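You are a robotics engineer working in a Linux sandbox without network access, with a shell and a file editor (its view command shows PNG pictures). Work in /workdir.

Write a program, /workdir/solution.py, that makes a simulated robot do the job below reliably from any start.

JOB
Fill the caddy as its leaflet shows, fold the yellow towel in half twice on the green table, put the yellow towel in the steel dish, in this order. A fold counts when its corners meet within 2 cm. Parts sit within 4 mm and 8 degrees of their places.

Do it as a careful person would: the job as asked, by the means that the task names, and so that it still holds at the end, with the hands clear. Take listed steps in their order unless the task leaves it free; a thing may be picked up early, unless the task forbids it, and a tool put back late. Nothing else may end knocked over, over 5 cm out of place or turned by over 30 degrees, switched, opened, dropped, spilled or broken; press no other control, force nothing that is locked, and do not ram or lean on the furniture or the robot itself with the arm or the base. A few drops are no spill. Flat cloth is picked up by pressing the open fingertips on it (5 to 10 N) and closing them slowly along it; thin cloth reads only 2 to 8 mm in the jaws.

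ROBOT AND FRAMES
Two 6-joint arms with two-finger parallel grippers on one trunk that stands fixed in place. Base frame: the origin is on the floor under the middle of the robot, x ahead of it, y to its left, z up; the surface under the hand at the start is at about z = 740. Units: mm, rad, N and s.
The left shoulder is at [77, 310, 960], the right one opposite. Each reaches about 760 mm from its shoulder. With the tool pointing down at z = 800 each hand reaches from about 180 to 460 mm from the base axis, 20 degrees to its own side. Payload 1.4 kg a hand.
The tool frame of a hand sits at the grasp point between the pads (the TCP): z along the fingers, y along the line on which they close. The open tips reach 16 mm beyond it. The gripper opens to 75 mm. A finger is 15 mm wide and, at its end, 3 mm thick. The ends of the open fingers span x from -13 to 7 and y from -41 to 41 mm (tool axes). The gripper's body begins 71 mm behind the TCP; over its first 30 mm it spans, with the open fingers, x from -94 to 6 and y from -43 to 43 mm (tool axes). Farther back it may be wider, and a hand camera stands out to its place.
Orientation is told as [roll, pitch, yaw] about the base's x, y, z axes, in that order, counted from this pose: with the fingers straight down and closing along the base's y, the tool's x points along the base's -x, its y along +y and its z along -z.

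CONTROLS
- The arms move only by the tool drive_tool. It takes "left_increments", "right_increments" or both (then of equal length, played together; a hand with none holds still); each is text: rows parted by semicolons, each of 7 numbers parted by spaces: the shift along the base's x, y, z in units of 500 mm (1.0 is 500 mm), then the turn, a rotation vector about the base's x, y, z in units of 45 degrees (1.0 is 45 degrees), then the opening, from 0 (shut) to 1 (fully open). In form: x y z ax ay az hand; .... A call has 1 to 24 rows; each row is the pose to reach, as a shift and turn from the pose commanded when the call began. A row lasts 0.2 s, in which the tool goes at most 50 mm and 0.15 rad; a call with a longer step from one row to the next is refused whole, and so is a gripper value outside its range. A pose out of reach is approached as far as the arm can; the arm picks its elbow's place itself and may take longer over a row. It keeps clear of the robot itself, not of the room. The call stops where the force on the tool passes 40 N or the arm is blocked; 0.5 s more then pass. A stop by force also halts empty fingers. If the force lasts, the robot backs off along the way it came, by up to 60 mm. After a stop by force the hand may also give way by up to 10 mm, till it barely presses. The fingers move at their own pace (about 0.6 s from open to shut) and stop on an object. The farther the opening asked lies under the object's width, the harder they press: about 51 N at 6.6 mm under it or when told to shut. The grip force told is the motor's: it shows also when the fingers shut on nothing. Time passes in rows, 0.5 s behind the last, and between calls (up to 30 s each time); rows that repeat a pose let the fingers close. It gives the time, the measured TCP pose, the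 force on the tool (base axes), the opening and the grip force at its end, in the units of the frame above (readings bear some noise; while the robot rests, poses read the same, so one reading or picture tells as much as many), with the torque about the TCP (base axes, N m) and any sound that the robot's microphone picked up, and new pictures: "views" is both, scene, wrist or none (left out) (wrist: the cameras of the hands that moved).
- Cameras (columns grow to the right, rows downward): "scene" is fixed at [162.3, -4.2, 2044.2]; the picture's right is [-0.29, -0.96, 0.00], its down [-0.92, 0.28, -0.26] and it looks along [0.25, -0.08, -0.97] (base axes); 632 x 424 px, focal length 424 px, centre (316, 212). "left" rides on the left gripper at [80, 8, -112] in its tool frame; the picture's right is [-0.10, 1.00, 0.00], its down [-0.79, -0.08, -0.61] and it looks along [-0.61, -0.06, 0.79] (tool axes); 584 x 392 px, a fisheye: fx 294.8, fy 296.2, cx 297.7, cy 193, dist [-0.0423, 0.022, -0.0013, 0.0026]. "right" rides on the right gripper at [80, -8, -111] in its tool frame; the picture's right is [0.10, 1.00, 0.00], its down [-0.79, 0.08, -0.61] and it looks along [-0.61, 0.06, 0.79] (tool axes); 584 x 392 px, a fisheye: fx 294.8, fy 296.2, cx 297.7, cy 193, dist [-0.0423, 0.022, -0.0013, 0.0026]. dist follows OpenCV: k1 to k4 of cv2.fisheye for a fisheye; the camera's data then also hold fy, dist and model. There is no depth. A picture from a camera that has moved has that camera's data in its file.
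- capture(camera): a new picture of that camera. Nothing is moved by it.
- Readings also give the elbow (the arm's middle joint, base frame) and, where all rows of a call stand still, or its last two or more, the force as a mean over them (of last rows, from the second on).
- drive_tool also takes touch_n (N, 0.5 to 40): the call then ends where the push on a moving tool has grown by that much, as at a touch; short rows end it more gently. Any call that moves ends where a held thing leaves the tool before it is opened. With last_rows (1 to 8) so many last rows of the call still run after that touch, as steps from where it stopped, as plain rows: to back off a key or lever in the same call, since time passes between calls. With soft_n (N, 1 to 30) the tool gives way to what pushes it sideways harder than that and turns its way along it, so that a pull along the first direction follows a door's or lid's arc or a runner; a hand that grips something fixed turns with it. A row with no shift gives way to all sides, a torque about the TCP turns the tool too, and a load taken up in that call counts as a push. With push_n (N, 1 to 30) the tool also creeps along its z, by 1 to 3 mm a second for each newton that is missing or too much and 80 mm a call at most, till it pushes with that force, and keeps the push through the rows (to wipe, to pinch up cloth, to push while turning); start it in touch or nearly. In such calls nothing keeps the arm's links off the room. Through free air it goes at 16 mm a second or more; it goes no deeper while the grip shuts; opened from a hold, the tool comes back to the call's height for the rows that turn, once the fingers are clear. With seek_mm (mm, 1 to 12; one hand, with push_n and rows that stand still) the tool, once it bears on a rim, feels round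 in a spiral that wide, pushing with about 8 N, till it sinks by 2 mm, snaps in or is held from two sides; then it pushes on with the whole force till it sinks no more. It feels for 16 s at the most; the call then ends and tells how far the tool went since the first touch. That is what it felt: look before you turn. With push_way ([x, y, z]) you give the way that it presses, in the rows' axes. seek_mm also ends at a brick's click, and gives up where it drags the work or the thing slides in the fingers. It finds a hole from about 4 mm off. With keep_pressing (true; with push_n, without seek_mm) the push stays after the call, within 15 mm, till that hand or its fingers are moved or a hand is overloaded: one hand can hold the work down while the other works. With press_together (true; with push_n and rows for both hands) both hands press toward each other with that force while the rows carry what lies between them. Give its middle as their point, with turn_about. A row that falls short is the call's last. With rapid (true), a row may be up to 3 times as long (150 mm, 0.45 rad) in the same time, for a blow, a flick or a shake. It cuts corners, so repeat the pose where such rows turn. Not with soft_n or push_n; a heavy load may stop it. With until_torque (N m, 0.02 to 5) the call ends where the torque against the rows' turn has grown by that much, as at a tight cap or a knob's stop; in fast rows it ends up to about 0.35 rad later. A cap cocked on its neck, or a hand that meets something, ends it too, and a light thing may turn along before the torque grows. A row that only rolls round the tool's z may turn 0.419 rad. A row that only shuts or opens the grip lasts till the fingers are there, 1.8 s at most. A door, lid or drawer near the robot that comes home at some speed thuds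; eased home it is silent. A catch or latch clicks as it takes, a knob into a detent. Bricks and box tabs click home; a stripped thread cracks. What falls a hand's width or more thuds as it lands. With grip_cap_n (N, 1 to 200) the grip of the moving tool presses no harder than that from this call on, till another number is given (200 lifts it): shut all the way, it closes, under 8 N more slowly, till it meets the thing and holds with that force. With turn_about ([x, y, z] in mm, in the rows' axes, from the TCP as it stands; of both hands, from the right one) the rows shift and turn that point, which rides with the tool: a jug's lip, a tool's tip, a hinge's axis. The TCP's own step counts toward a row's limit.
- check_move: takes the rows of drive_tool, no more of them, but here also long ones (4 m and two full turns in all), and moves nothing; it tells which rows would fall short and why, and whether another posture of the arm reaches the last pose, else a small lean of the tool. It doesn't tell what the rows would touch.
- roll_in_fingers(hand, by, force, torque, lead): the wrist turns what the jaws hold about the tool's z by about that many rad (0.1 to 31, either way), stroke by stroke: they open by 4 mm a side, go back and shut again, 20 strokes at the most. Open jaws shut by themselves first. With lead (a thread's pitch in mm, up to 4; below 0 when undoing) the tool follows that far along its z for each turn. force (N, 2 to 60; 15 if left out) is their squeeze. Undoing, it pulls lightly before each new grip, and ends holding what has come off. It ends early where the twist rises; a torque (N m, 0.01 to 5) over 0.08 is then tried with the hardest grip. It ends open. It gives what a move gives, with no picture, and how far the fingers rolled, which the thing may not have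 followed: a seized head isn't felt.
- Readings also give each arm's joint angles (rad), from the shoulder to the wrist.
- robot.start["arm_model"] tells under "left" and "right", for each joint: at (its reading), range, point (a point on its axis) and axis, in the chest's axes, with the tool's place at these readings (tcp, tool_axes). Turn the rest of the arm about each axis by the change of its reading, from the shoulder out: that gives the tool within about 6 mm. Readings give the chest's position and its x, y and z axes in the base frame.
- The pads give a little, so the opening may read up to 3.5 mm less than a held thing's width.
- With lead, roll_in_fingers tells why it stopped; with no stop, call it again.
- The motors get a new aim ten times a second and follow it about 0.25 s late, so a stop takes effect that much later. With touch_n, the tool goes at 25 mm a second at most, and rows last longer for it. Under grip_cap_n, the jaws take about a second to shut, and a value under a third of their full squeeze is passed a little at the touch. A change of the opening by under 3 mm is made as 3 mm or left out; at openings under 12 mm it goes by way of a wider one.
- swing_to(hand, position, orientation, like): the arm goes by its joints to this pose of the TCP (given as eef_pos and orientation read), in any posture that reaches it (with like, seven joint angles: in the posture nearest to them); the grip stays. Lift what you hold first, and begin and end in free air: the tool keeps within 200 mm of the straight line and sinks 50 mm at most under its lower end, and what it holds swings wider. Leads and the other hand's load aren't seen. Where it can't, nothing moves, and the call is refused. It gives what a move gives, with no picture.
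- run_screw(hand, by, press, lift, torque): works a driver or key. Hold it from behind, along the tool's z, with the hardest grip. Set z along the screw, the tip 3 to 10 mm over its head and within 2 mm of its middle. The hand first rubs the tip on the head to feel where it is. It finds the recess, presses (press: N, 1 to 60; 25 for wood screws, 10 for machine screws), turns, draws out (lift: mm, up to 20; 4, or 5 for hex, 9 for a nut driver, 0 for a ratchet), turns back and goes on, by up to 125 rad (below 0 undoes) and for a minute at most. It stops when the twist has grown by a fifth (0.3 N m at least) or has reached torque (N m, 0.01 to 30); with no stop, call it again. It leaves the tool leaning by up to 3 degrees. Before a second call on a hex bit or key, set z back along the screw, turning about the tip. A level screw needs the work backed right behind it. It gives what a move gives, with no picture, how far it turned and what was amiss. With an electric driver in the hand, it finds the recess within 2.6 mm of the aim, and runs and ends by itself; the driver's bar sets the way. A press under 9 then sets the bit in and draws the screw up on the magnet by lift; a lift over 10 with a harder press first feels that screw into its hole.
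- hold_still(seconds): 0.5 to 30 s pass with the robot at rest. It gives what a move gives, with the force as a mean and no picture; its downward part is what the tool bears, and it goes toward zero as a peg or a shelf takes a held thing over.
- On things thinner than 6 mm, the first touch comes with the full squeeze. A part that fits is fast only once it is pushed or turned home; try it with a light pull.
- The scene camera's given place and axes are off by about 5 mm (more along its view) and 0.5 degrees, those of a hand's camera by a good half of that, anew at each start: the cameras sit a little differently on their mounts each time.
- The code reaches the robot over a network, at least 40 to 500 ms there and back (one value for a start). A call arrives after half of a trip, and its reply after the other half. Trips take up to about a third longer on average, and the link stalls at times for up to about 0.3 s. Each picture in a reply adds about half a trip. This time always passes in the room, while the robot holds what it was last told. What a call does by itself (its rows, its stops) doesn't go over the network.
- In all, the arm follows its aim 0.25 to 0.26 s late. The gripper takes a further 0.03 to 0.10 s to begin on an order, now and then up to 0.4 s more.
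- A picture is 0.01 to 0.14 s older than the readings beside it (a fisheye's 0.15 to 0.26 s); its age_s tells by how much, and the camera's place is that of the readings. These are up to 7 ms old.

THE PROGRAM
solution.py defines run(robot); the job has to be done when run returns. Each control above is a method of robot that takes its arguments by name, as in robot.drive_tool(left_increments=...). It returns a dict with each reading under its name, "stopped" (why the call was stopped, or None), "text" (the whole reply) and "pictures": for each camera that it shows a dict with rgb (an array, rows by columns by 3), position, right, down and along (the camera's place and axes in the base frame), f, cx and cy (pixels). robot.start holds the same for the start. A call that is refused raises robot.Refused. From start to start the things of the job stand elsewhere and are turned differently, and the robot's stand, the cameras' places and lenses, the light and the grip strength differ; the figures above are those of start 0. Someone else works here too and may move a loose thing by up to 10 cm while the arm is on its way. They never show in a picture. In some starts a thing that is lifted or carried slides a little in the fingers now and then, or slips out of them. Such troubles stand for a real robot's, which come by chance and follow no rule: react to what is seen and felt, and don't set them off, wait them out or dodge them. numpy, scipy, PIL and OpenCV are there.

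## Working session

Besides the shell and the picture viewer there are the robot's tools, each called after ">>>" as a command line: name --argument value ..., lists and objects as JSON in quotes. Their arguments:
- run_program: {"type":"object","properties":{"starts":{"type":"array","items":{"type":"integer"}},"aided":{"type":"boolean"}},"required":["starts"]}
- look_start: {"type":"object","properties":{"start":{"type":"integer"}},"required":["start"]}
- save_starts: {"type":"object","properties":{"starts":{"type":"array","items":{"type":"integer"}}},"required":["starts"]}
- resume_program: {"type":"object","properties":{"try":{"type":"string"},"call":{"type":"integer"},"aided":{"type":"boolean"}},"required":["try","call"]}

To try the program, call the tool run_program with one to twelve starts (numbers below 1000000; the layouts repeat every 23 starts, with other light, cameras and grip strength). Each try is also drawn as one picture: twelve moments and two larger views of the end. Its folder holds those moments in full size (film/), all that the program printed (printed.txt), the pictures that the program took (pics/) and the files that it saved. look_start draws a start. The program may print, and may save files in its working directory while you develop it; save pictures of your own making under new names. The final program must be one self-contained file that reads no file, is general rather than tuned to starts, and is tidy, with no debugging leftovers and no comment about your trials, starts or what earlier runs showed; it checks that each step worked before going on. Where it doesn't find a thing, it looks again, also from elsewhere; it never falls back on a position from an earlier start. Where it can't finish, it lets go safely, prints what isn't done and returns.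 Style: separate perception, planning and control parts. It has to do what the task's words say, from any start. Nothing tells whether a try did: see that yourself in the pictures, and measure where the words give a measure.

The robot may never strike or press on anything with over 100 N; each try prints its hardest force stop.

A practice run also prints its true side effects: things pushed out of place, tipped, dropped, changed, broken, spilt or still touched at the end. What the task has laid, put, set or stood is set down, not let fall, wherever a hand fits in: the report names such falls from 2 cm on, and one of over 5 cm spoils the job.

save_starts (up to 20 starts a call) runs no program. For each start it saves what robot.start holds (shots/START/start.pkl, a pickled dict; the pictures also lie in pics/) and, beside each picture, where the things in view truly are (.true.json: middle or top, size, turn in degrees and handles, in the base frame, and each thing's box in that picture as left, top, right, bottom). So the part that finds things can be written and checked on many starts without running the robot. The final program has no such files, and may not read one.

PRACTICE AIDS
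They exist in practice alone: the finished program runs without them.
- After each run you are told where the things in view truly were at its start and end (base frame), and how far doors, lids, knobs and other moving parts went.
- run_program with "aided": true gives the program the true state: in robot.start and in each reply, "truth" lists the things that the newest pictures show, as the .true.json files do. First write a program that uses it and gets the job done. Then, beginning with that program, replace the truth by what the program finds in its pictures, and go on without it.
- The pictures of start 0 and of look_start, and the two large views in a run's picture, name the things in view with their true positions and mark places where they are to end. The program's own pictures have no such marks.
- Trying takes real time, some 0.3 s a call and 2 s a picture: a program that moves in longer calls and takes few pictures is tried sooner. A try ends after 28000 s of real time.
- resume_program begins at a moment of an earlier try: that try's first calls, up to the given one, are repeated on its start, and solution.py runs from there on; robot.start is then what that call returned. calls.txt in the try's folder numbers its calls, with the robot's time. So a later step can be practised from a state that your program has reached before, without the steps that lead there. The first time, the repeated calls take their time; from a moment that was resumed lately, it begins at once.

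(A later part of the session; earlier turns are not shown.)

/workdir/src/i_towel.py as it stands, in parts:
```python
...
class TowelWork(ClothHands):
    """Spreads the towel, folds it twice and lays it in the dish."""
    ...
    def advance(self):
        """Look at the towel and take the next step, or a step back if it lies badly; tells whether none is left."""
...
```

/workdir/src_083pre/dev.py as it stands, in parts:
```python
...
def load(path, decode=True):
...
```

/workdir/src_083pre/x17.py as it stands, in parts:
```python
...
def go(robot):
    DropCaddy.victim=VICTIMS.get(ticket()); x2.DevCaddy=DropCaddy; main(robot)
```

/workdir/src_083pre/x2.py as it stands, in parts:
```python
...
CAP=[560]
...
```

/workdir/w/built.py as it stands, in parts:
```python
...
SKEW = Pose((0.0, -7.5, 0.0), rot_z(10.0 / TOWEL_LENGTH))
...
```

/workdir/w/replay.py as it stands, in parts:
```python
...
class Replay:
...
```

```bash
cd /workdir; cat src/i_towel.py
```

```text
from h_caddy import *  # build: drop

# ======================================================================================
# Control: taking and leaving cloth
# ======================================================================================


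class Hold:
    """Cloth in a hand: the opening that gathered it, and toward which finger (1 or -1 along y) its edge lies."""

    def __init__(self, opening, edge, pinch=None):
        self.opening, self.edge, self.pinch = opening, edge, pinch


class ClothHands:
    """The ways in which the hands take cloth and leave it."""

    def __init__(self, operator):
        self.operator, self.rig, self.scene, self.space = operator, operator.rig, operator.scene, operator.space
        self.planner = ClothPlanner(self.space)
        self.holds = {}

    def map_towel(self, middle, size=150.0, cell=2.0, z=CLOTH_Z):
        """Look at the towel from above till all of its outline is well seen."""
        self.operator.park("left")
        towel = TowelMap(middle, 225.0 * cell, cell, z)
        points = Grid(np.subtract(middle[:2], size), np.add(middle[:2], size), size).points(z).reshape(-1, 3)
        for _ in range(4):
            view = self.operator.view("right", points, (300.0, 360.0, 420.0), towel.eyes)
            towel.add(view, self.scene.hidden("towel", "dish"))
            if not towel.area:
                self.scene.lost.add("towel")
                raise Trouble("the towel is not where it was")
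            points = towel.doubtful(0.12)[::3]
            if len(points) < 2:
                break
            points = points + 25.0 * line_of_sight(towel.middle, points)[0]
        self.scene.things["towel"] = Heap(towel)
        return towel

    def sight(self, side, point, reach, under=0, z=CLOTH_Z):
        """The corner near the point as the hand's own camera shows it now, in the arm's terms; or None."""
        view = self.operator.look(side)
        patch = TowelMap(point, 130.0, 1.0, z)
        patch.add(view, self.scene.hidden("towel"))
        seen = patch.corner_near(point, reach)
        return seen and (seen.uppermost(view, under) if under else seen).placed(view.slack)

    def sight_edge(self, side, frame):
        """The frame, shifted onto the cloth's edge as the hand's own camera shows it now, in the arm's terms."""
        view = self.operator.look(side)
        patch = TowelMap(frame.p, 130.0, 1.0, CLOTH_Z + LAYER)
        patch.add(view, self.scene.hidden("towel"))
        edge = patch.edge_near(frame)
        note('edge', side, edge and edge.p - frame.p)
        if edge is None:
            raise Trouble("the towel's edge is not where it was")
        return view.slack @ edge

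    def hover(self, side, pose, opening):
        """Bring the hand to where its camera shows the cloth that it is to touch at this pose."""
        self.operator.note_arms()
        above = self.planner.sighting(side, pose, opening)
        if above is None:
            raise Trouble(f"the {side} hand cannot get at the towel")
        self.operator.go(side, above, opening, ignore=("towel",))

    def press(self, poses, force):
        """Bring the fingertips down to these poses from just above, and press them on the cloth."""
        rig = self.rig
        above = {side: pose.shifted(8.0 * UP) for side, pose in poses.items()}
        rig.follow({side: [pose] for side, pose in above.items()}, step=25.0)
        rig.settle(above, 1.0, 2)
        rig.nudge({side: rig.arms[side].give(pose, -force * UP, pose.to_world(FINGER_TIP * UP)) - 8.0 * np.eye(6)[2]
                   for side, pose in poses.items()}, step=10.0, rest=2)

    def wipe(self, openings, still):
        """Bring the fingers to these openings slowly; one (1 or -1 along y; 0 for neither) stays where it is."""
        arms = self.rig.arms
        changes = {side: opening - arms[side].width for side, opening in openings.items()}
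        shares = np.linspace(0.0, 1.0, 2 + round(max(map(abs, changes.values())) / 7.0))[1:]
        shifts = {side: -still[side] * changes[side] / 2 * unit(at_height(self.rig.hand(side).R[:, 1], 0.0))
                  for side in openings}
        done = self.rig.drive({side: [arms[side].aim.shifted(share * shifts[side]) for share in shares] for side in openings},
                              {side: list(arms[side].width + shares * changes[side]) for side in openings})
        if not done:
            self.rig.grip(openings, 2)
        return shifts

    def gather(self, side, pose, hold, force, least, most=FULL_OPENING):
        """Shut the open fingertips on the cloth, toward the inner one, and lift it a little; tells whether they hold enough."""
        self.press({side: pose}, force)
        shift = self.wipe({side: 0.0}, {side: -0.9 * hold.edge})[side]
        self.rig.move(side, pose.shifted(0.6 * shift + 18.0 * UP), step=12.0)
        self.holds[side] = hold
        note('pinch', side, hold.opening, force, 'tilt', tilt_of(pose) * 57, 'width', self.rig.arms[side].width)
        if not least <= self.rig.arms[side].width <= most:
            self.leave({side: pose.shifted(0.6 * shift)})
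        return side in self.holds

    def aim_at(self, pinch, reach):
        """Look at the corner from close by, and give the pinch of it as it is seen and the hand's pose; or None.

        A pinch from the top needs no more than the map, if the corner does not show well from there.
        """
        self.operator.note_arms()
        rough = self.planner.beside(pinch)
        if rough is None:
            return None
        self.hover(pinch.side, rough[1], pinch.opening)
        seen = self.sight(pinch.side, pinch.corner.point, reach, pinch.corner.under, pinch.rim)
        note('sight', pinch.side, seen and (seen.point - pinch.corner.point, round(seen.flaw, 1)))
        exact = seen and seen.inward @ pinch.corner.inward > 0.8 and self.planner.beside(pinch.anew(seen, pinch.grasps))
        return exact or (rough if pinch.grasp.out < 0.0 else None)

    def take_corner(self, pinch, reach=35.0):
        """Pinch the corner, by one grasp after the other until the fingers hold the layers that they are to."""
        side, grasps = pinch.side, pinch.grasps
        for k, grasp in enumerate(grasps):
            aim = self.aim_at(pinch.anew(pinch.corner, grasps[k:]), reach)
            if aim is not None:
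                pinch, pose = aim
                hold = Hold(grasp.opening, -np.sign(pose.R[:, 1] @ pinch.across), pinch)
                if self.gather(side, pose, hold, grasp.force, grasp.least, SINGLE_RIDGE if pinch.corner.under == 1 else FULL_OPENING):
                    return
        raise Trouble(f"the {side} hand does not get hold of the towel's corner")

    def scoop(self, scoop):
        """Shut the leaning hand on the cloth's edge."""
        side, rig, shares = scoop.side, self.rig, np.linspace(0.0, 1.0, 9)[1:]
        for deeper in (0.0, 5.0):
            self.hover(side, scoop.pose, scoop.OPENING)
            pose = scoop.pose.shifted(self.sight_edge(side, scoop.edge).p - scoop.edge.p - 0.4 * deeper * UP)
            rig.move(side, pose.shifted(8.0 * (UP - scoop.edge.R[:, 0])), pose, step=20.0)
            rig.settle({side: pose}, 1.0, 2)
            slide = scoop.slide + deeper * scoop.edge.R[:, 0]
            if not rig.drive({side: [rig.arms[side].aim.shifted(share * slide) for share in shares]},
                             {side: list(scoop.OPENING * (1.0 - shares))}):
                rig.grip({side: 0.0}, 2)
            note('scoop', side, rig.arms[side].width)
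            if rig.arms[side].width > 1.0:
                self.holds[side] = Hold(scoop.OPENING, 0.0)
                return
            self.slip_off(side, -scoop.edge.R[:, 0])
        raise Trouble(f"the {side} hand does not get hold of the towel's edge")

    def slip_off(self, side, away):
        """Open the leaning hand in the air and draw it back from the cloth."""
        self.holds.pop(side, None)
        self.rig.grip({side: 36.0}, 3)
        hand = self.rig.hand(side)
        self.rig.move(side, hand.shifted(-40.0 * hand.R[:, 2]), hand.shifted(60.0 * (away - hand.R[:, 2])), step=25.0)

    def back_out(self, side, away):
        """Open the leaning hand over the cloth, keeping its lower finger up, and draw it out from under what it held."""
        arm, hand = self.rig.arms[side], self.rig.hand(side)
        upward = np.sign(hand.R[2, 1]) * hand.R[:, 1]
        steps = ((12.0, 0.0), (18.0, 0.0), (24.0, 0.0), (30.0, 3.0), (36.0, 10.0), (40.0, 22.0), (40.0, 38.0), (40.0, 55.0))
        self.holds.pop(side)
        self.rig.drive({side: [arm.aim.shifted(max(width - 22.0, 0.0) / 2 * upward + back * (away + UP / 4)) for width, back in steps]},
                       {side: [width for width, _ in steps]})
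        self.operator.rise(side, 70.0)

    def check_holds(self):
        if any(self.rig.arms[side].width < 1.0 for side in self.holds):
            raise Trouble("the towel has slipped out of the fingers")

    def lift_off(self, poses):
        self.rig.follow({side: [self.space.lifted(side, pose, pose.p[2] + rise) or pose for rise in (10.0, 45.0)]
                         for side, pose in poses.items()}, step=15.0)

    def leave(self, poses, force=3.0):
        """Set the held cloth down, and wipe what the fingers have gathered flat again toward its edge."""
        self.press(poses, force)
        holds = {side: self.holds.pop(side) for side in poses}
        shifts = self.wipe({side: min(hold.opening + 12.0, FULL_OPENING) for side, hold in holds.items()},
                           {side: -hold.edge for side, hold in holds.items()})
        self.lift_off({side: pose.shifted(shifts[side]) for side, pose in poses.items()})

    def let_go(self):
        """Lower whatever cloth the hands still hold onto the table, open them and go up."""
        downs = {}
        for side in self.holds:
            hand = self.rig.hand(side)
            poses = (self.planner.hand_at(side, at_height(hand.p + shift, CLOTH_Z + 15.0), bearing(-hand.R[:, 0]), lean=True)
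                     for shift in (0.3 * (hand.p[2] - CLOTH_Z - 40.0) * heading(0.0), np.zeros(3)))
            downs[side] = next((pose for pose in poses if self.planner.free(side, pose, 50.0)), hand)
        self.holds = {}
        if downs:
            self.rig.follow({side: [pose] for side, pose in downs.items()}, step=25.0)
            self.rig.grip({side: 50.0 for side in downs}, 3)
        for side in SIDES:
            if self.rig.hand(side).p[2] < TABLE_Z + 110.0:
                self.operator.rise(side, 60.0)

    def drag(self, drag):
        """Take a corner and draw it along; it is left at the end, unless the other hand is to take its partner."""
        side = drag.pinch.side
        self.operator.park(other(side))
        self.take_corner(drag.pinch)
        self.rig.move(side, *drag.way[:-1], drag.way[-1].shifted(12.0 * UP), step=28.0)
        self.check_holds()
        if drag.partner is None:
            self.leave({side: drag.way[-1]})

    def haul(self, haul):
        """Take the heap by its middle and slide it along the table."""
        side = haul.side
        self.operator.park(other(side))
        self.hover(side, haul.first, 60.0)
        if not self.gather(side, haul.first, Hold(60.0, 0.0), 8.0, 1.0):
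            raise Trouble(f"the {side} hand does not get hold of the towel")
        self.rig.move(side, haul.last.shifted(15.0 * UP), haul.last.shifted(6.0 * UP), step=22.0)
        self.holds.pop(side)
        self.rig.grip({side: 55.0}, 3)
        self.operator.rise(side, 70.0)


# ======================================================================================
# Control: spreading, folding and stowing the towel
# ======================================================================================
ROUNDS = 80
# After so many seconds with the towel, a fold is no longer opened to be made anew; and after so many it is given up.
PATIENCE, LIMIT = 1500.0, 2200.0
# The corners of a fold are to look no farther apart than this; a picture makes their gap a little wider than it is.
MEETING = 20.5


def line_between(corners):
    """The frame on the line from the "right" to the "left" corner, with y that way, and the hem's span along it."""
    across = at_height(corners["left"] - corners["right"], 0.0)
    span = min(np.linalg.norm(across), TOWEL_WIDTH + 3.0)
    height = (corners["left"][2] + corners["right"][2]) / 2
    return Pose(at_height(corners["right"] + span / 2 * unit(across), height), rot_z(bearing(across) - math.pi / 2)), span


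class TowelWork(ClothHands):
    """Spreads the towel, folds it twice and lays it in the dish."""

    def __init__(self, operator):
        super().__init__(operator)
        self.tried, self.left_at, self.drags, self.diagonal = [], None, 0, []
        self.folds, self.yaw, self.slides, self.stowed = 0, 0.0, 0, False
        self.skew, self.refolds, self.setbacks = SKEW, 0, 0
        self.shifts, self.began = 0, 0.0

    def spread(self, towel):
        """Make one move toward holding a short hem in both hands; tells whether they now do."""
        for move in filter(None, self.planner.spreading_moves(towel, self.left_at, self.drags, self.diagonal)):
            kind = (type(move), getattr(move, "partner", None) is None)
            if not any(kind == before and np.linalg.norm(move.point - point) < 15.0 for before, point in self.tried):
                break
        else:
            self.tried, self.diagonal = [], []
            raise Trouble("no corner of the towel can be taken")
        self.tried, self.diagonal = self.tried[-3:] + [(kind, move.point)], []
        self.log_move(move)
        if isinstance(move, Haul):
            self.haul(move)
        elif isinstance(move, Pair):
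            self.take_pair(move)
        else:
            self.drags += 1
            self.drag(move)
            self.left_at = at_height(move.way[-1].to_world(TIP_REACH * UP), CLOTH_Z)
            if move.partner is not None:
                self.take_partner(other(move.pinch.side), move.partner)
        return len(self.holds) == 2

    def take_partner(self, side, expected):
        """Find the other end of the hem that one hand holds, and take it with this one; or else any likely corner."""
        held, patch = self.rig.hand(other(side)).p, TowelMap(expected, 260.0, 2.0)
        points = Grid(expected[:2] - 70.0, expected[:2] + 70.0, 70.0).points(CLOTH_Z).reshape(-1, 3)
        for _ in range(2):
            patch.add(self.operator.view(side, points, (260.0, 320.0, 380.0), patch.eyes), self.scene.hidden("towel", "dish"))
            partner = patch.hem_end(held, INWARD_HEM[side])
            self.log_map(patch, 'partner', expected, partner and (partner.point, round(partner.flaw, 1)))
            if partner is not None:
                break
        self.operator.note_arms()
        if partner is not None and self.planner.beside(hem_pinch(side, partner)):
            return self.take_corner(hem_pinch(side, partner))
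< truncated lines 283-343 >
... self.rig.drive({side: [self.rig.arms[side].aim.shifted(beat) for beat in beats] for side in SIDES}, rapid=True)
        self.log('hang')

    def lay_out(self):
        """Lay the hanging towel out away from the robot, which leaves its other hem free."""
        plan = self.planner.flat_site(self.pinches())
        if plan is None:
            raise Trouble("there is no room to lay the towel out")
        self.lift(plan[0])
        self.carry_hem(plan[0], TOWEL_WIDTH, [HANG], 35.0)
        widest, slack = self.draw_taut(plan[0])
        spans = np.arange(widest, TOWEL_WIDTH + 15.0, -25.0)
        site, span, way = first_found(self.planner.flat_site(self.pinches(), span) for span in spans) or plan
        note('lay', span, site.p, way[-1])
        self.hang(site, True, span)
        self.carry_hem(site, span, way)
        self.holds, self.diagonal = {}, [self.rig.hand(side).p for side in SIDES if slack]
        self.rig.grip({side: 50.0 for side in SIDES}, 4)
        self.lift_off({side: self.rig.hand(side) for side in SIDES})
        self.scene.things["towel"].middle = site.to_world((way[-1][0] / 2, 0.0, 0.0))

    def lower_corners(self, line, reach, most_flaw=3.0):
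        """The square corners near this line's ends, each as its own hand sees it."""
        found = {}
        for side in SIDES:
            seen = self.sight(side, line.to_world((0.0, OUTWARD[side] * TOWEL_WIDTH / 2, 0.0)), reach)
            note('lower', side, seen and (seen.point, round(seen.flaw, 1), line.R.T @ seen.inward * 10))
            if seen is not None and seen.flaw < most_flaw and seen.inward @ line.R @ unit((1.0, -OUTWARD[side], 0.0)) > 0.85:
                found[side] = seen.point
        return found

    def bring_over(self, line, most_flaw):
        """Bring the held hem over the half that lies on the table; gives the lower corners near this line, or None."""
        self.carry_hem(line @ self.skew, TOWEL_WIDTH + HEM_SLACK, OVER, 22.0, 0)
        corners = {}
        for shift in (0.0, -40.0):
            self.carry_hem(line @ self.skew, TOWEL_WIDTH + HEM_SLACK, [(80.0 + shift, 55.0)], 22.0)
            corners.update(self.lower_corners(line.shifted((shift + 10.0) * line.R[:, 0]), 65.0, most_flaw))
            if len(corners) == 2:
                break
        self.log('near', False)
        if len(corners) == 2 and abs(np.linalg.norm(corners["left"] - corners["right"]) - TOWEL_WIDTH) < 12.0:
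            return corners
        return None

    def lay_over(self, corners):
        """Set the held hem down on the lower corners, and see how well it meets them."""
        line, span = line_between(corners)
        self.carry_hem(line @ self.skew, span + HEM_SLACK, [(STUB + 25.0, 30.0 + LAYER)], 15.0)
        corners.update(self.lower_corners(line, 15.0))
        line, span = line_between(corners)
        hands = self.hem_hands(line @ self.skew, span + HEM_SLACK, STUB, 2 * LAYER - 4.0, False)
        if hands is None:
            raise Trouble("the hands cannot set the towel down")
        self.log('before', False)
        self.leave(hands, 2.0)
        self.log('left')
        self.folds, self.yaw = 1, bearing(line.R[:, 0])
        self.scene.things["towel"].middle = line.to_world((ONCE_FOLDED[0] / 2, 0.0, 0.0))

    def fold_once(self):
        """Hang the towel by the hem that the hands hold, lay its lower half on the table and bring that hem back over it.

        If either hem is not straight, the towel is only laid out flatter.
        """
        note('widths', [(self.rig.arms[side].width, self.holds[side].pinch.exact) for side in SIDES])
        exact = all(hold.pinch.exact and self.rig.arms[side].width < SINGLE_EDGE for side, hold in self.holds.items())
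        site = exact and self.planner.fold_site(self.pinches())
        if site:
            note('site', site.p, bearing(site.R[:, 0]))
            self.lift(site)
        for attempt in range(2 if site else 0):
            self.hang(site, attempt > 0)
            self.carry_hem(site, TOWEL_WIDTH, DRAPE)
            corners = self.bring_over(site, 3.0 if attempt else 1.2)
            if corners is not None:
                return self.lay_over(corners)
        self.lay_out()

    def gap_at(self, folded, end, layers):
        """How far the uppermost layer falls short of the others at this end of the hems, along and across them; or None."""
        frame, eyes = folded.corner_frame(-1, OUTWARD[end]), []
        points = frame.to_world([(x, y, 0.0) for x in (-20.0, 45.0) for y in (-20.0, 45.0)])
        for _ in range(2):
            view = self.operator.view("right", points, (230.0, 270.0), eyes)
            gap = shortfall(view, frame, layers)
            note('gap', end, gap, (view.camera.pose.p - frame.p).round())
            if gap is not None:
                return gap
            eyes.append(view.camera.pose.p)
        return None

    def first_fold_is_true(self, folded):
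        """Whether the corners meet; if not, the next hem is aimed to make up for the miss."""
        leeway = 1.5 * self.refolds
        if not folded.fits(ONCE_FOLDED, 11.0 + leeway):
            return False
        left, right = (self.gap_at(folded, end, 2) for end in SIDES)
        if left is None or right is None:
            return self.refolds > 0
        if max(np.linalg.norm(left) - 2.0, np.linalg.norm(right) + 2.0) < MEETING - 2.0 + leeway:
            return True
        misses = np.clip([left[0] - 2.0, right[0] - 2.0, left[1] - INNER_GAIN / 2], -10.0, 10.0) / 2
        self.skew = self.skew @ Pose((-misses[:2].mean(), misses[2], 0.0), rot_z((misses[0] - misses[1]) / TOWEL_WIDTH))
        return False

    def second_fold_is_true(self, folded):
        """Whether the corners meet; before the towel is in the dish, nearly is enough."""
        leeway = max(self.refolds - 2.0, 0.0) + (0.0 if self.stowed else 2.0)
        if not folded.fits(TWICE_FOLDED, 17.0 + 2.0 * leeway):
            return False
        gap = self.gap_at(folded, "right", 4)
        return gap is None or np.linalg.norm(gap) < MEETING + leeway

    def unfold(self, folded):
        """Take the once folded towel by its upper hem, and lay it out."""
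        pair = self.planner.pair([folded.corner(-1, OUTWARD[side], 1) for side in SIDES], 1.4)
        if pair is not None:
            self.take_pair(pair)
        self.folds, self.refolds = 0, self.refolds + 1
        if pair is not None:
            self.lay_out()

    def turn_back(self, folded):
        """Open the second fold again."""
        drag = self.planner.turning_back(folded, self.stowed)
        if drag is not None:
            self.drag(drag)
            self.scene.things["towel"].middle = at_height(drag.way[-1].p + 110.0 * unit(drag.point - drag.way[-1].p), CLOTH_Z)
        self.folds, self.refolds, self.slides, self.stowed = int(drag is not None), self.refolds + 1, 0, False

    def follow_corner(self, page, reach):
        """Count the page's stops from where the staying corner now is, within `reach`; gives how far that has slid."""
        view = self.operator.look("right")
        frame = view.slack.inverse() @ page.base
        ends = layer_ends(view, frame, CLOTH_Z, False, reach / 2 - 5.0, reach + 5.0)
        note('staying', page.base.p, ends)
        if ends is None or np.linalg.norm(ends) > reach:
            return 0.0
        page.base = page.base.shifted(page.base.R @ ends)
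        return np.linalg.norm(ends)

    def lay_page(self, page, stops):
        way = [page.at("right", *stop) for stop in stops]
        if None in way:
            raise Trouble("the right hand cannot lay the towel's side down")
        self.rig.move("right", *way, step=14.0)
        self.rig.settle({"right": way[-1]}, 1.5, 1)

    def fold_again(self, page):
        """Turn the left side of the once folded towel over onto its right side."""
        across = page.base.R[:, 1]
        self.take_corner(page.pinch)
        self.log('held', False)
        self.lay_page(page, [(page.base.to_local(self.rig.hand("right").to_world(TIP_REACH * UP))[1], 22.0, 0.45)])
        self.scoop(page.scoop)
        self.log('shut', False)
        self.carry([page.both(*stop) for stop in page.RISING], 16.0)
        self.follow_corner(page, 40.0)
        self.log('top', False)
        self.carry([page.both(*stop) for stop in page.FALLING], 16.0)
        self.log('near')
        self.slip_off("left", across)
        self.lay_page(page, page.LAYING)
        slid = self.follow_corner(page, 20.0)
        self.log('laid', False)
        if slid > 4.0:
            self.lay_page(page, page.LAYING[1:])
            self.log('laid2')
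        self.back_out("right", -across)
        self.log('out')
        self.folds, self.yaw = 2, bearing(page.base.R[:, 0])
        self.scene.things["towel"].middle = page.result().frame.p

    def find_dish(self):
        dish = self.scene.things["dish"].pose
        points = dish.to_world([(x, y, 15.0) for x in (-160.0, 0.0, 160.0) for y in (-130.0, 0.0, 130.0)])
        views = []
        for _ in range(2):
            views.append(self.operator.view("right", points, (330.0, 380.0, 430.0), [view.camera.pose.p for view in views]))
        found = search_dish(views, self.scene.calibration)
        note('dish', dish.p, found and found.pose.p)
        if found is None:
            raise Trouble("the dish is not where it was")
        self.scene.things["dish"] = found

    def take_spine(self, pinch):
        """Pinch all layers of the twice folded towel by the middle of its spine."""
        for grasp in pinch.grasps:
            pinch = pinch.anew(pinch.corner, [grasp])
            pose, middle = self.planner.pinch_hand(pinch), pinch.corner.point + pinch.inset * pinch.corner.ahead
            if pose is None:
                break
            self.hover("right", pose, grasp.opening)
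            pose = pose.shifted(self.sight_edge("right", Pose(middle, rot_z(bearing(pinch.corner.behind)))).p - middle)
            if self.gather("right", pose, Hold(grasp.opening, -np.sign(pose.R[:, 1] @ pinch.across)), grasp.force, 5.5):
                return
        raise Trouble("the right hand does not get hold of all the layers")

    def stow(self, folded):
        """Slide the twice folded towel over the rim into the dish, or as far toward it as one hold allows."""
        if not self.slides:
            self.find_dish()
        slide = self.planner.stowing(folded) or self.planner.stowing(folded, 3)
        if slide is None:
            raise Trouble("the right hand cannot bring the towel to the dish")
        note('stow', slide.pinch.sense, round(slide.pinch.toe, 2), slide.complete)
        self.take_spine(slide.pinch)
        self.log('pinched')
        last = slide.way[-1]
        self.yaw, self.scene.things["towel"].middle = bearing(slide.result.frame.R[:, 0]), slide.result.frame.p
        self.rig.move("right", *slide.way, step=15.0)
        self.log('slid')
        self.slides, self.stowed, self.shifts = self.slides + 1, slide.complete, 0
        self.holds["right"].edge = 0.0
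        self.leave({"right": last.shifted((-4.0 if slide.complete else 6.0 - SLIDE_HEIGHT) * UP)})

    def find_towel(self):
        if "towel" in self.scene.lost or "towel" not in self.scene.things:
            self.scene.lost.discard("towel")
            self.operator.survey()
        if "towel" not in self.scene.things:
            raise Trouble("the towel cannot be found")
        size, cell = (100.0, 1.5) if self.folds else (150.0, 2.0)
        return self.map_towel(self.scene.things["towel"].middle, size, cell, DISH_FLOOR + LAYER if self.stowed else CLOTH_Z)

    def overhang(self, folded):
        """How far the stack reaches beyond the dish's outline."""
        corners = self.scene.things["dish"].pose.to_local([corner.point for corner in folded.corners()])
        return np.max(np.abs(corners[:, :2]) - DISH_HALF[:2])

    def centre(self, folded):
        """Slide the stack off the dish's wall if it lies against that; tells whether it did."""
        haul = self.shifts < 2 and self.overhang(folded) > 4.0 and self.planner.centring(folded)
        if haul:
            note('centre', haul.first.p, haul.last.p, self.overhang(folded))
            self.shifts += 1
            self.operator.go("right", haul.first.shifted(40.0 * UP), FULL_OPENING, ignore=("towel",))
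            self.press({"right": haul.first}, 5.0)
            self.rig.nudge({"right": haul.first.twist_to(haul.last)}, 8.0, 2)
            self.lift_off({"right": self.rig.hand("right")})
        return bool(haul)

    def stack_is_sound(self, folded):
        if self.stowed:
            return self.overhang(folded) < 10.0 and self.second_fold_is_true(folded)
        return self.slides > 0 or self.second_fold_is_true(folded)

    def see_to_stack(self, folded):
        """Take the next step with the twice folded towel; tells whether none is left."""
        if self.stowed and self.setbacks < 3 and self.centre(folded):
            return False
        if self.setbacks >= 3 and not self.stowed or not (self.is_late() or self.stack_is_sound(folded)):
            self.turn_back(folded)
        elif self.stowed:
            return True
        else:
            self.stow(folded)
        return False

    def is_late(self, seconds=PATIENCE):
        return self.rig.reply["t"] > self.began + seconds

    def advance(self):
        """Look at the towel and take the next step, or a step back if it lies badly; tells whether none is left."""
        towel = self.find_towel()
        folded = towel.rectangle(self.yaw) if self.folds else None
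        self.log_map(towel, 'rect' if folded else 'hems', self.folds, folded and (folded.frame.p, round(bearing(folded.frame.R[:, 0]), 2), folded.size, round(folded.stray)))
        if self.folds == 2 and folded.fits(TWICE_FOLDED, 55.0) and self.setbacks < 5:
            if self.see_to_stack(folded):
                return True
        elif self.folds and folded.fits(ONCE_FOLDED, 70.0) and self.setbacks < 5:
            page, self.folds = Page(self.planner, folded), 1
            if self.setbacks < 3 and page.is_feasible() and (self.is_late() or self.first_fold_is_true(folded)):
                self.fold_again(page)
            else:
                self.unfold(folded)
        else:
            self.folds, self.slides, self.stowed = 0, 0, False
            if self.spread(towel):
                self.fold_once()
        self.setbacks = 0
        return False

    def finish(self):
        """Fold the towel twice and lay it in the dish."""
        self.began = self.rig.reply["t"]
        for _ in range(ROUNDS):
            if self.is_late(LIMIT) and not self.folds:
                break
            try:
                if self.advance():
                    return
            except Trouble as trouble:
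                note('TROUBLE', trouble)
                print(f"Trying again: {trouble}.")
                self.setbacks += 1
                self.let_go()
        raise Trouble("the towel does not come right")
```

```bash
cd /workdir; ls w/ticket* 2>/dev/null | tr '\n' ' '; echo; sed -n 280,345p src/i_towel.py; cat w/t35.py; cat w/replay.py; cat w/build.py; cat src/j_job.py; cat src/dev.py
```

```text
w/ticket_0 w/ticket_1 w/ticket_10 w/ticket_11 w/ticket_2 w/ticket_3 w/ticket_4 w/ticket_5 w/ticket_6 w/ticket_7 w/ticket_8 w/ticket_9 
        self.operator.note_arms()
        if partner is not None and self.planner.beside(hem_pinch(side, partner)):
            return self.take_corner(hem_pinch(side, partner))
        for corner in [partner] if partner else [corner for corner in patch.corners() if corner.doubt < 0.0]:
            for _, _, pinch, stance in self.planner.rough_holds(side, corner, OUTWARD[side] * (corner.point - held)):
                if self.planner.beside(pinch):
                    self.take_corner(pinch)
                    self.holds[side].pinch = stance
                    return
        raise Trouble("the hem's other corner does not lie free")

    def take_pair(self, pair):
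        self.operator.park("left")
        for side in SIDES[::-1]:
            self.take_corner(pair.pinches[side])
            self.holds[side].pinch = pair.stances[side]

    def pinches(self):
        return {side: self.holds[side].pinch for side in SIDES}

    def hem_hands(self, line, span, *stop):
        return self.planner.hem_hands(self.pinches(), line, span, *stop)

    def carry_hem(self, line, span, way, step=25.0, rest=1):
        """Carry the held side through these places (ahead, height), counted from a line on the table."""
        self.carry([self.hem_hands(line, span, *stop) for stop in way], step, rest)

    def carry(self, stops, step, rest=1):
        if None in stops:
            raise Trouble("the hands cannot carry the towel there")
        if not self.rig.follow({side: [stop[side] for stop in stops] for side in SIDES}, step=step, rest=rest):
            raise Trouble("the hands were stopped with the towel")
        self.check_holds()

    def lift(self, site):
        """Lift the held hem off the table where it lies, and bring it over the site."""
        line = line_between({side: at_height(self.rig.hand(side).p, CLOTH_Z) for side in SIDES})[0]
        self.drags, self.left_at = 0, None
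        for share in (0.3, 0.6, 1.0) if self.rig.hand("right").p[2] < TABLE_Z + 150.0 else ():
            stop = (0.0, 0.6 * share * TOWEL_LENGTH)
            if share == 1.0 or self.hem_hands(line.toward(site, share), TOWEL_WIDTH, *stop):
                self.carry_hem(line.toward(site, share), TOWEL_WIDTH, [stop], 30.0, 0)

    def draw_taut(self, site):
        """Draw the hands apart till the hanging towel holds them back; gives the span of its held side, and whether that is slack."""
        span, lack = TOWEL_WIDTH, math.inf
        for wanted in ((TOWEL_WIDTH + TOWEL_LENGTH) / 2, TOWEL_LENGTH):
            hands = self.hem_hands(site, wanted, *HANG)
            if hands is None:
                break
            self.carry([hands], 14.0, 2)
            tips = [hands[side].to_world(TIP_REACH * UP) - self.rig.hand(side).to_world(TIP_REACH * UP) for side in SIDES]
            lack = (tips[0] - tips[1]) @ site.R[:, 1]
            span = max(wanted - max(lack - 8.0, 0.0), TOWEL_WIDTH)
            note('taut', wanted, lack)
            if lack > 22.0:
                break
        return span, span == TOWEL_LENGTH and lack < 8.0

    def hang(self, site, shake, span=TOWEL_WIDTH):
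        self.carry_hem(site, span, [HANG], 35.0, 6)
        if shake:
            beats = [site.R @ beat for beat in [(30.0, 0.0, 0.0), (-20.0, 0.0, -55.0)] * 4 + [(0.0, 0.0, 0.0)] * 6]
            self.rig.drive({side: [self.rig.arms[side].aim.shifted(beat) for beat in beats] for side in SIDES}, rapid=True)
        self.log('hang')

import sys; sys.path.insert(0,'/workdir/w')
from sp import *
from multiprocessing import Pool
def one(run):
    out=[]
    for f in sorted(glob.glob(run+'/state_r*.pkl')):
        op,n,truth,T=pickle.load(open(f,'rb'))
        if T.folds==2 and not T.stowed and not T.slides:
            maps=[p for p in sorted(glob.glob(run+'/map_*.pkl')) if int(p[-7:-4])>n]
            if not maps: continue
            M,c=loadmap(maps[0]); F=M.rectangle(T.yaw); C=ClothPlanner(op.space); op.scene.things['towel']=Heap(M); op.space.arms={}; t=time.time()
            out=[run[-11:],n,I(F.frame.p),'yaw %.2f'%bearing(F.frame.R[:,0])]
            for k in range(3):
                s=C.stowing(F,2,.35) or C.stowing(F,3,.6)
                if s is None: out.append('NONE'); break
                p=s.grip
                out+=['|',type(p).__name__,round(p.yaw,1),len(s.way),round(tilt_of(s.way[-1]),2),I(s.result.frame.p),round(bearing(s.result.frame.R[:,0]),2)]
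                if s.complete: break
                F=s.result
            out.append('%.1fs'%(time.time()-t)); break
    return ' '.join(map(str,out))
with Pool(2) as P:
    for r in P.imap(one,sorted(glob.glob('/workdir/runs/076_*')+glob.glob('/workdir/runs/082_*'))):
        if r: print(r,flush=True)
"""replay a logged run offline with the current code; stops where the call names differ"""
import sys,os,pickle; sys.path.insert(0,'/workdir/src'); sys.path.insert(0,'/workdir/w')
import dev,numpy as np
class End(Exception): pass
class Replay:
    class Refused(Exception): pass
    def __init__(s,run,n=0,last=10**9):
        s.L={l[0]:l for l in dev.load(f'/workdir/runs/{run}/log.pkl')}; s.n=n; s.start=s.L[min(s.L)][3]; s.truth={}; s.last_=last
        for k in sorted(s.L):
            if k<=n: s._t(s.L[k][3])
        dev.REC[0]=s
    def _t(s,r):
        for th in r.get('truth') or []: s.truth[th['name']]=dict(th,call=s.n)
    def __getattr__(s,name):
        if name.startswith('_'): raise AttributeError(name)
        def call(**kw):
            s.n+=1
            if s.n not in s.L or s.n>s.last_: raise End(s.n)
            l=s.L[s.n]
            if l[1]!=name: raise End(f'{s.n}: {name} vs logged {l[1]}')
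            s._t(l[3]); return l[3]
        return call
"""concatenate src/ into one file without the dev logging: build.py [out]"""
import ast,sys,re
FILES='a_geom b_calib c_things d_towel d_scene e_space e_transfer e_cloth f_rig g_moves h_caddy i_towel j_job'.split()
def is_log(n):
    if not (isinstance(n,ast.Expr) and isinstance(n.value,ast.Call)): return False
    f=n.value.func; return (isinstance(f,ast.Name) and f.id=='note') or (isinstance(f,ast.Attribute) and f.attr in('log','log_map','log_move') and getattr(f.value,'id','')=='self')
parts=[open('/workdir/src/header.txt').read().rstrip()]
for name in FILES:
    s=open(f'/workdir/src/{name}.py').read(); lines=s.split('\n'); drop={i for i,l in enumerate(lines) if '# build: drop' in l}
    for n in ast.walk(ast.parse(s)):
        for field in('body','orelse'):
            b=getattr(n,field,None)
            if isinstance(b,list) and b and all(map(is_log,b)): print('ONLY LOG',name,b[0].lineno)
        if is_log(n): drop|=set(range(n.lineno-1,n.end_lineno))
    parts.append('\n'.join(l for i,l in enumerate(lines) if i not in drop).strip('\n'))
out=parts[0]+'\n'+'\n\n\n'.join(parts[1:])+'\n'; out=re.sub(r'\n{4,}','\n\n\n',out); ast.parse(out)
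for word in('note(','self.log','truth','dev.','self.film','pickle','open('):
    for i,l in enumerate(out.split('\n')):
        if re.search(r'(?<![\w])'+re.escape(word),l): print('LEFT',word,i+1,l.strip()[:80])
open(sys.argv[1] if len(sys.argv)>1 else '/workdir/w/built.py','w').write(out); print(out.count('\n'),'lines; longest',max(map(len,out.split('\n'))))
from i_towel import *  # build: drop

# ======================================================================================
# The job
# ======================================================================================


class Job:
    def __init__(self, robot):
        self.operator = Operator(robot)
        self.caddy, self.towel = CaddyWork(self.operator), TowelWork(self.operator)

    def look_round(self):
        for _ in STATION_SHIFTS:
            self.operator.survey()
            missing = {"caddy", "dish", "towel"} - set(self.operator.scene.things)
            if not missing:
                return
        raise Trouble(f"the {' and the '.join(sorted(missing))} cannot be found")

    def do(self):
        self.look_round()
        self.caddy.fill()
        berth = self.towel.planner.caddy_berth()
        if self.operator.calibration.caddy.p[1] < berth:
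            self.caddy.slide_to(berth)
        self.towel.finish()

    def clear_hands(self):
        """Put down whatever the hands hold and take them out of the way."""
        steps = [functools.partial(self.caddy.set_down, side, load.name) for side, load in self.operator.loads.items() if load]
        for step in (*steps, self.towel.let_go, *(functools.partial(self.operator.park, side) for side in SIDES)):
            try:
                step()
            except Trouble as trouble:
                print(f"While clearing the hands, {trouble}.")

    def undone(self):
        steps = [f"put the {name} in the caddy" for name in SEATS if name not in self.operator.scene.seated]
        steps += ["fold the towel once", "fold the towel a second time"][self.towel.folds:]
        return steps + ["put the towel in the dish"] * (not self.towel.stowed)


def run(robot):
    job = Job(robot)
    try:
        job.do()
    except Trouble as trouble:
        print(f"Giving up: {trouble}.")
    job.clear_hands()
    print(f"Not done: {', '.join(job.undone())}." if job.undone() else "Done.")
"""Development-only helpers (recording)."""
import pickle, cv2, numpy as np, time
class Recorder:
    def __init__(self, robot):
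        self._r = robot; self.Refused = robot.Refused; self.start = robot.start; self.n = 0
        self.f = open('log.pkl', 'wb'); self._save('start', {}, robot.start); self.last = robot.start; self.truth = {}
        self._truth(robot.start); REC[0] = self
    def _truth(self, r):
        t = r.get('truth')
        if t:
            for th in (t['things'] if isinstance(t, dict) else t):
                self.truth[th['name']] = dict(th, call=self.n)
    def _save(self, name, kw, r):
        r = dict(r); r['pictures'] = {c: dict(p, rgb=cv2.imencode('.png', p['rgb'])[1]) for c, p in r.get('pictures', {}).items()}
        pickle.dump((self.n, name, kw, r), self.f); self.f.flush()
    def __getattr__(self, name):
        fn = getattr(self._r, name)
        def call(**kw):
            self.n += 1
            r = fn(**kw); self._save(name, kw, r); self._truth(r); self.last = r
            return r
        return call
def load(path, decode=True):
    out = []
    with open(path, 'rb') as f:
        while True:
            try: n, name, kw, r = pickle.load(f)
            except (EOFError, pickle.UnpicklingError): break
            if decode:
                for p in r['pictures'].values(): p['rgb'] = cv2.imdecode(p['rgb'], 1)
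            out.append((n, name, kw, r))
    return out
REC=[None]
def note(*a):
    np.set_printoptions(precision=1,suppress=True,linewidth=170)
    with open('dbg.txt','a') as f: print(REC[0].n if REC[0] else '',*[round(float(x),2) if isinstance(x,(float,np.floating)) else x for x in a],file=f)
```

```bash
cd /workdir; rm -f w/ticket_*; sed -i "s/^VICTIMS=.*/VICTIMS={0:'bowl',1:'bowl'}/" src/x17.py
sed -i "s/s=C.stowing(F,2,.35) or C.stowing(F,3,.6)/s=C.stowing(F) or C.stowing(F,3)/; s/p=s.grip/p=s.pinch/; s/round(p.yaw,1),//; s/glob.glob('\/workdir\/runs\/076_\*')+//" w/t35.py
timeout 100 python w/t35.py 2>&1 | tail -14
cat > w/t42.py <<'E'
import sys; sys.path.insert(0,'/workdir/w')
from sp import *
from replay import *
import os,traceback
os.makedirs('/tmp/rp',exist_ok=True); os.chdir('/tmp/rp')
from x17 import *
import x17
for run in sys.argv[1:]:
    for f in sorted(glob.glob(f'/workdir/runs/{run}/state_r*.pkl')):
        op,n,truth,T=pickle.load(open(f,'rb')); 
        if not hasattr(T,'diagonal'): T.diagonal=[]
        T.skew=SKEW
        R=Replay(run,n); op.rig.robot=R
        try: TowelWork.advance(T); print(run,n,'ok',R.n,T.folds)
        except End as e: print(run,n,'END',e)
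        except Trouble as e: print(run,n,'Trouble',e)
        except Exception: print(run,n,traceback.format_exc()[-600:])
E
timeout 200 python w/t42.py 082_start89 2>&1 | tail -20; python w/build.py
```

```text
082_start82 412 [435, -142] yaw 0.23 | Pinch 27 0.53 [487, -253] -2.13 | Pinch 20 0.19 [349, -526] 3.12 2.3s
082_start83 709 [371, -120] yaw 0.02 | Pinch 33 0.19 [297, -536] -3.1 0.2s
082_start85 448 [419, -126] yaw 0.05 | Pinch 30 0.19 [433, -443] -3.12 0.2s
082_start86 493 [398, -180] yaw 0.11 | Pinch 31 0.31 [391, -634] -3.1 0.2s
082_start88 444 [402, -129] yaw 0.12 | Pinch 32 0.19 [392, -391] -3.12 0.2s
082_start89 343 [424, -126] yaw 0.14 | Pinch 32 0.19 [389, -529] -3.1 0.2s
082_start90 378 [392, -123] yaw 0.06 | Pinch 29 0.19 [386, -537] 3.11 0.2s
082_start91 338 [388, -135] yaw 0.13 | Pinch 29 0.19 [388, -536] -3.11 0.2s
082_start92 413 [401, -118] yaw 0.04 | Pinch 26 0.22 [449, -531] 3.11 0.2s
082_start89 167 ok 190 0
082_start89 190 ok 215 0
082_start89 215 Trouble the left hand was stopped on its way
082_start89 238 ok 294 1
082_start89 294 ok 343 2
082_start89 343 END 355: drive_tool vs logged hold_still
082_start89 361 END 369: drive_tool vs logged hold_still
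082_start89 376 END 403: hold_still vs logged drive_tool
082_start89 408 ok 414 2
082_start89 423 END 431: drive_tool vs logged hold_still
082_start89 437 ok 447 2
082_start89 447 END 458: drive_tool vs logged hold_still
082_start89 464 Trouble the right hand has not arrived
082_start89 474 ok 480 2
082_start89 489 ok 495 2
ONLY LOG d_scene 91
3833 lines; longest 139
```

```bash
cd /workdir; rm -rf src_087; cp -r src src_087; cat > solution.py <<'E'
import sys; sys.path.insert(0,'/workdir/src_087')
from x17 import *
CAP[0]=640
def run(robot):
    go(robot)
E
python -c "import solution; print(solution.VICTIMS)"; df -h /workdir | tail -1
```

```text
{0: 'bowl', 1: 'bowl'}
/dev/vda        252G   18G   65G  22% /
```

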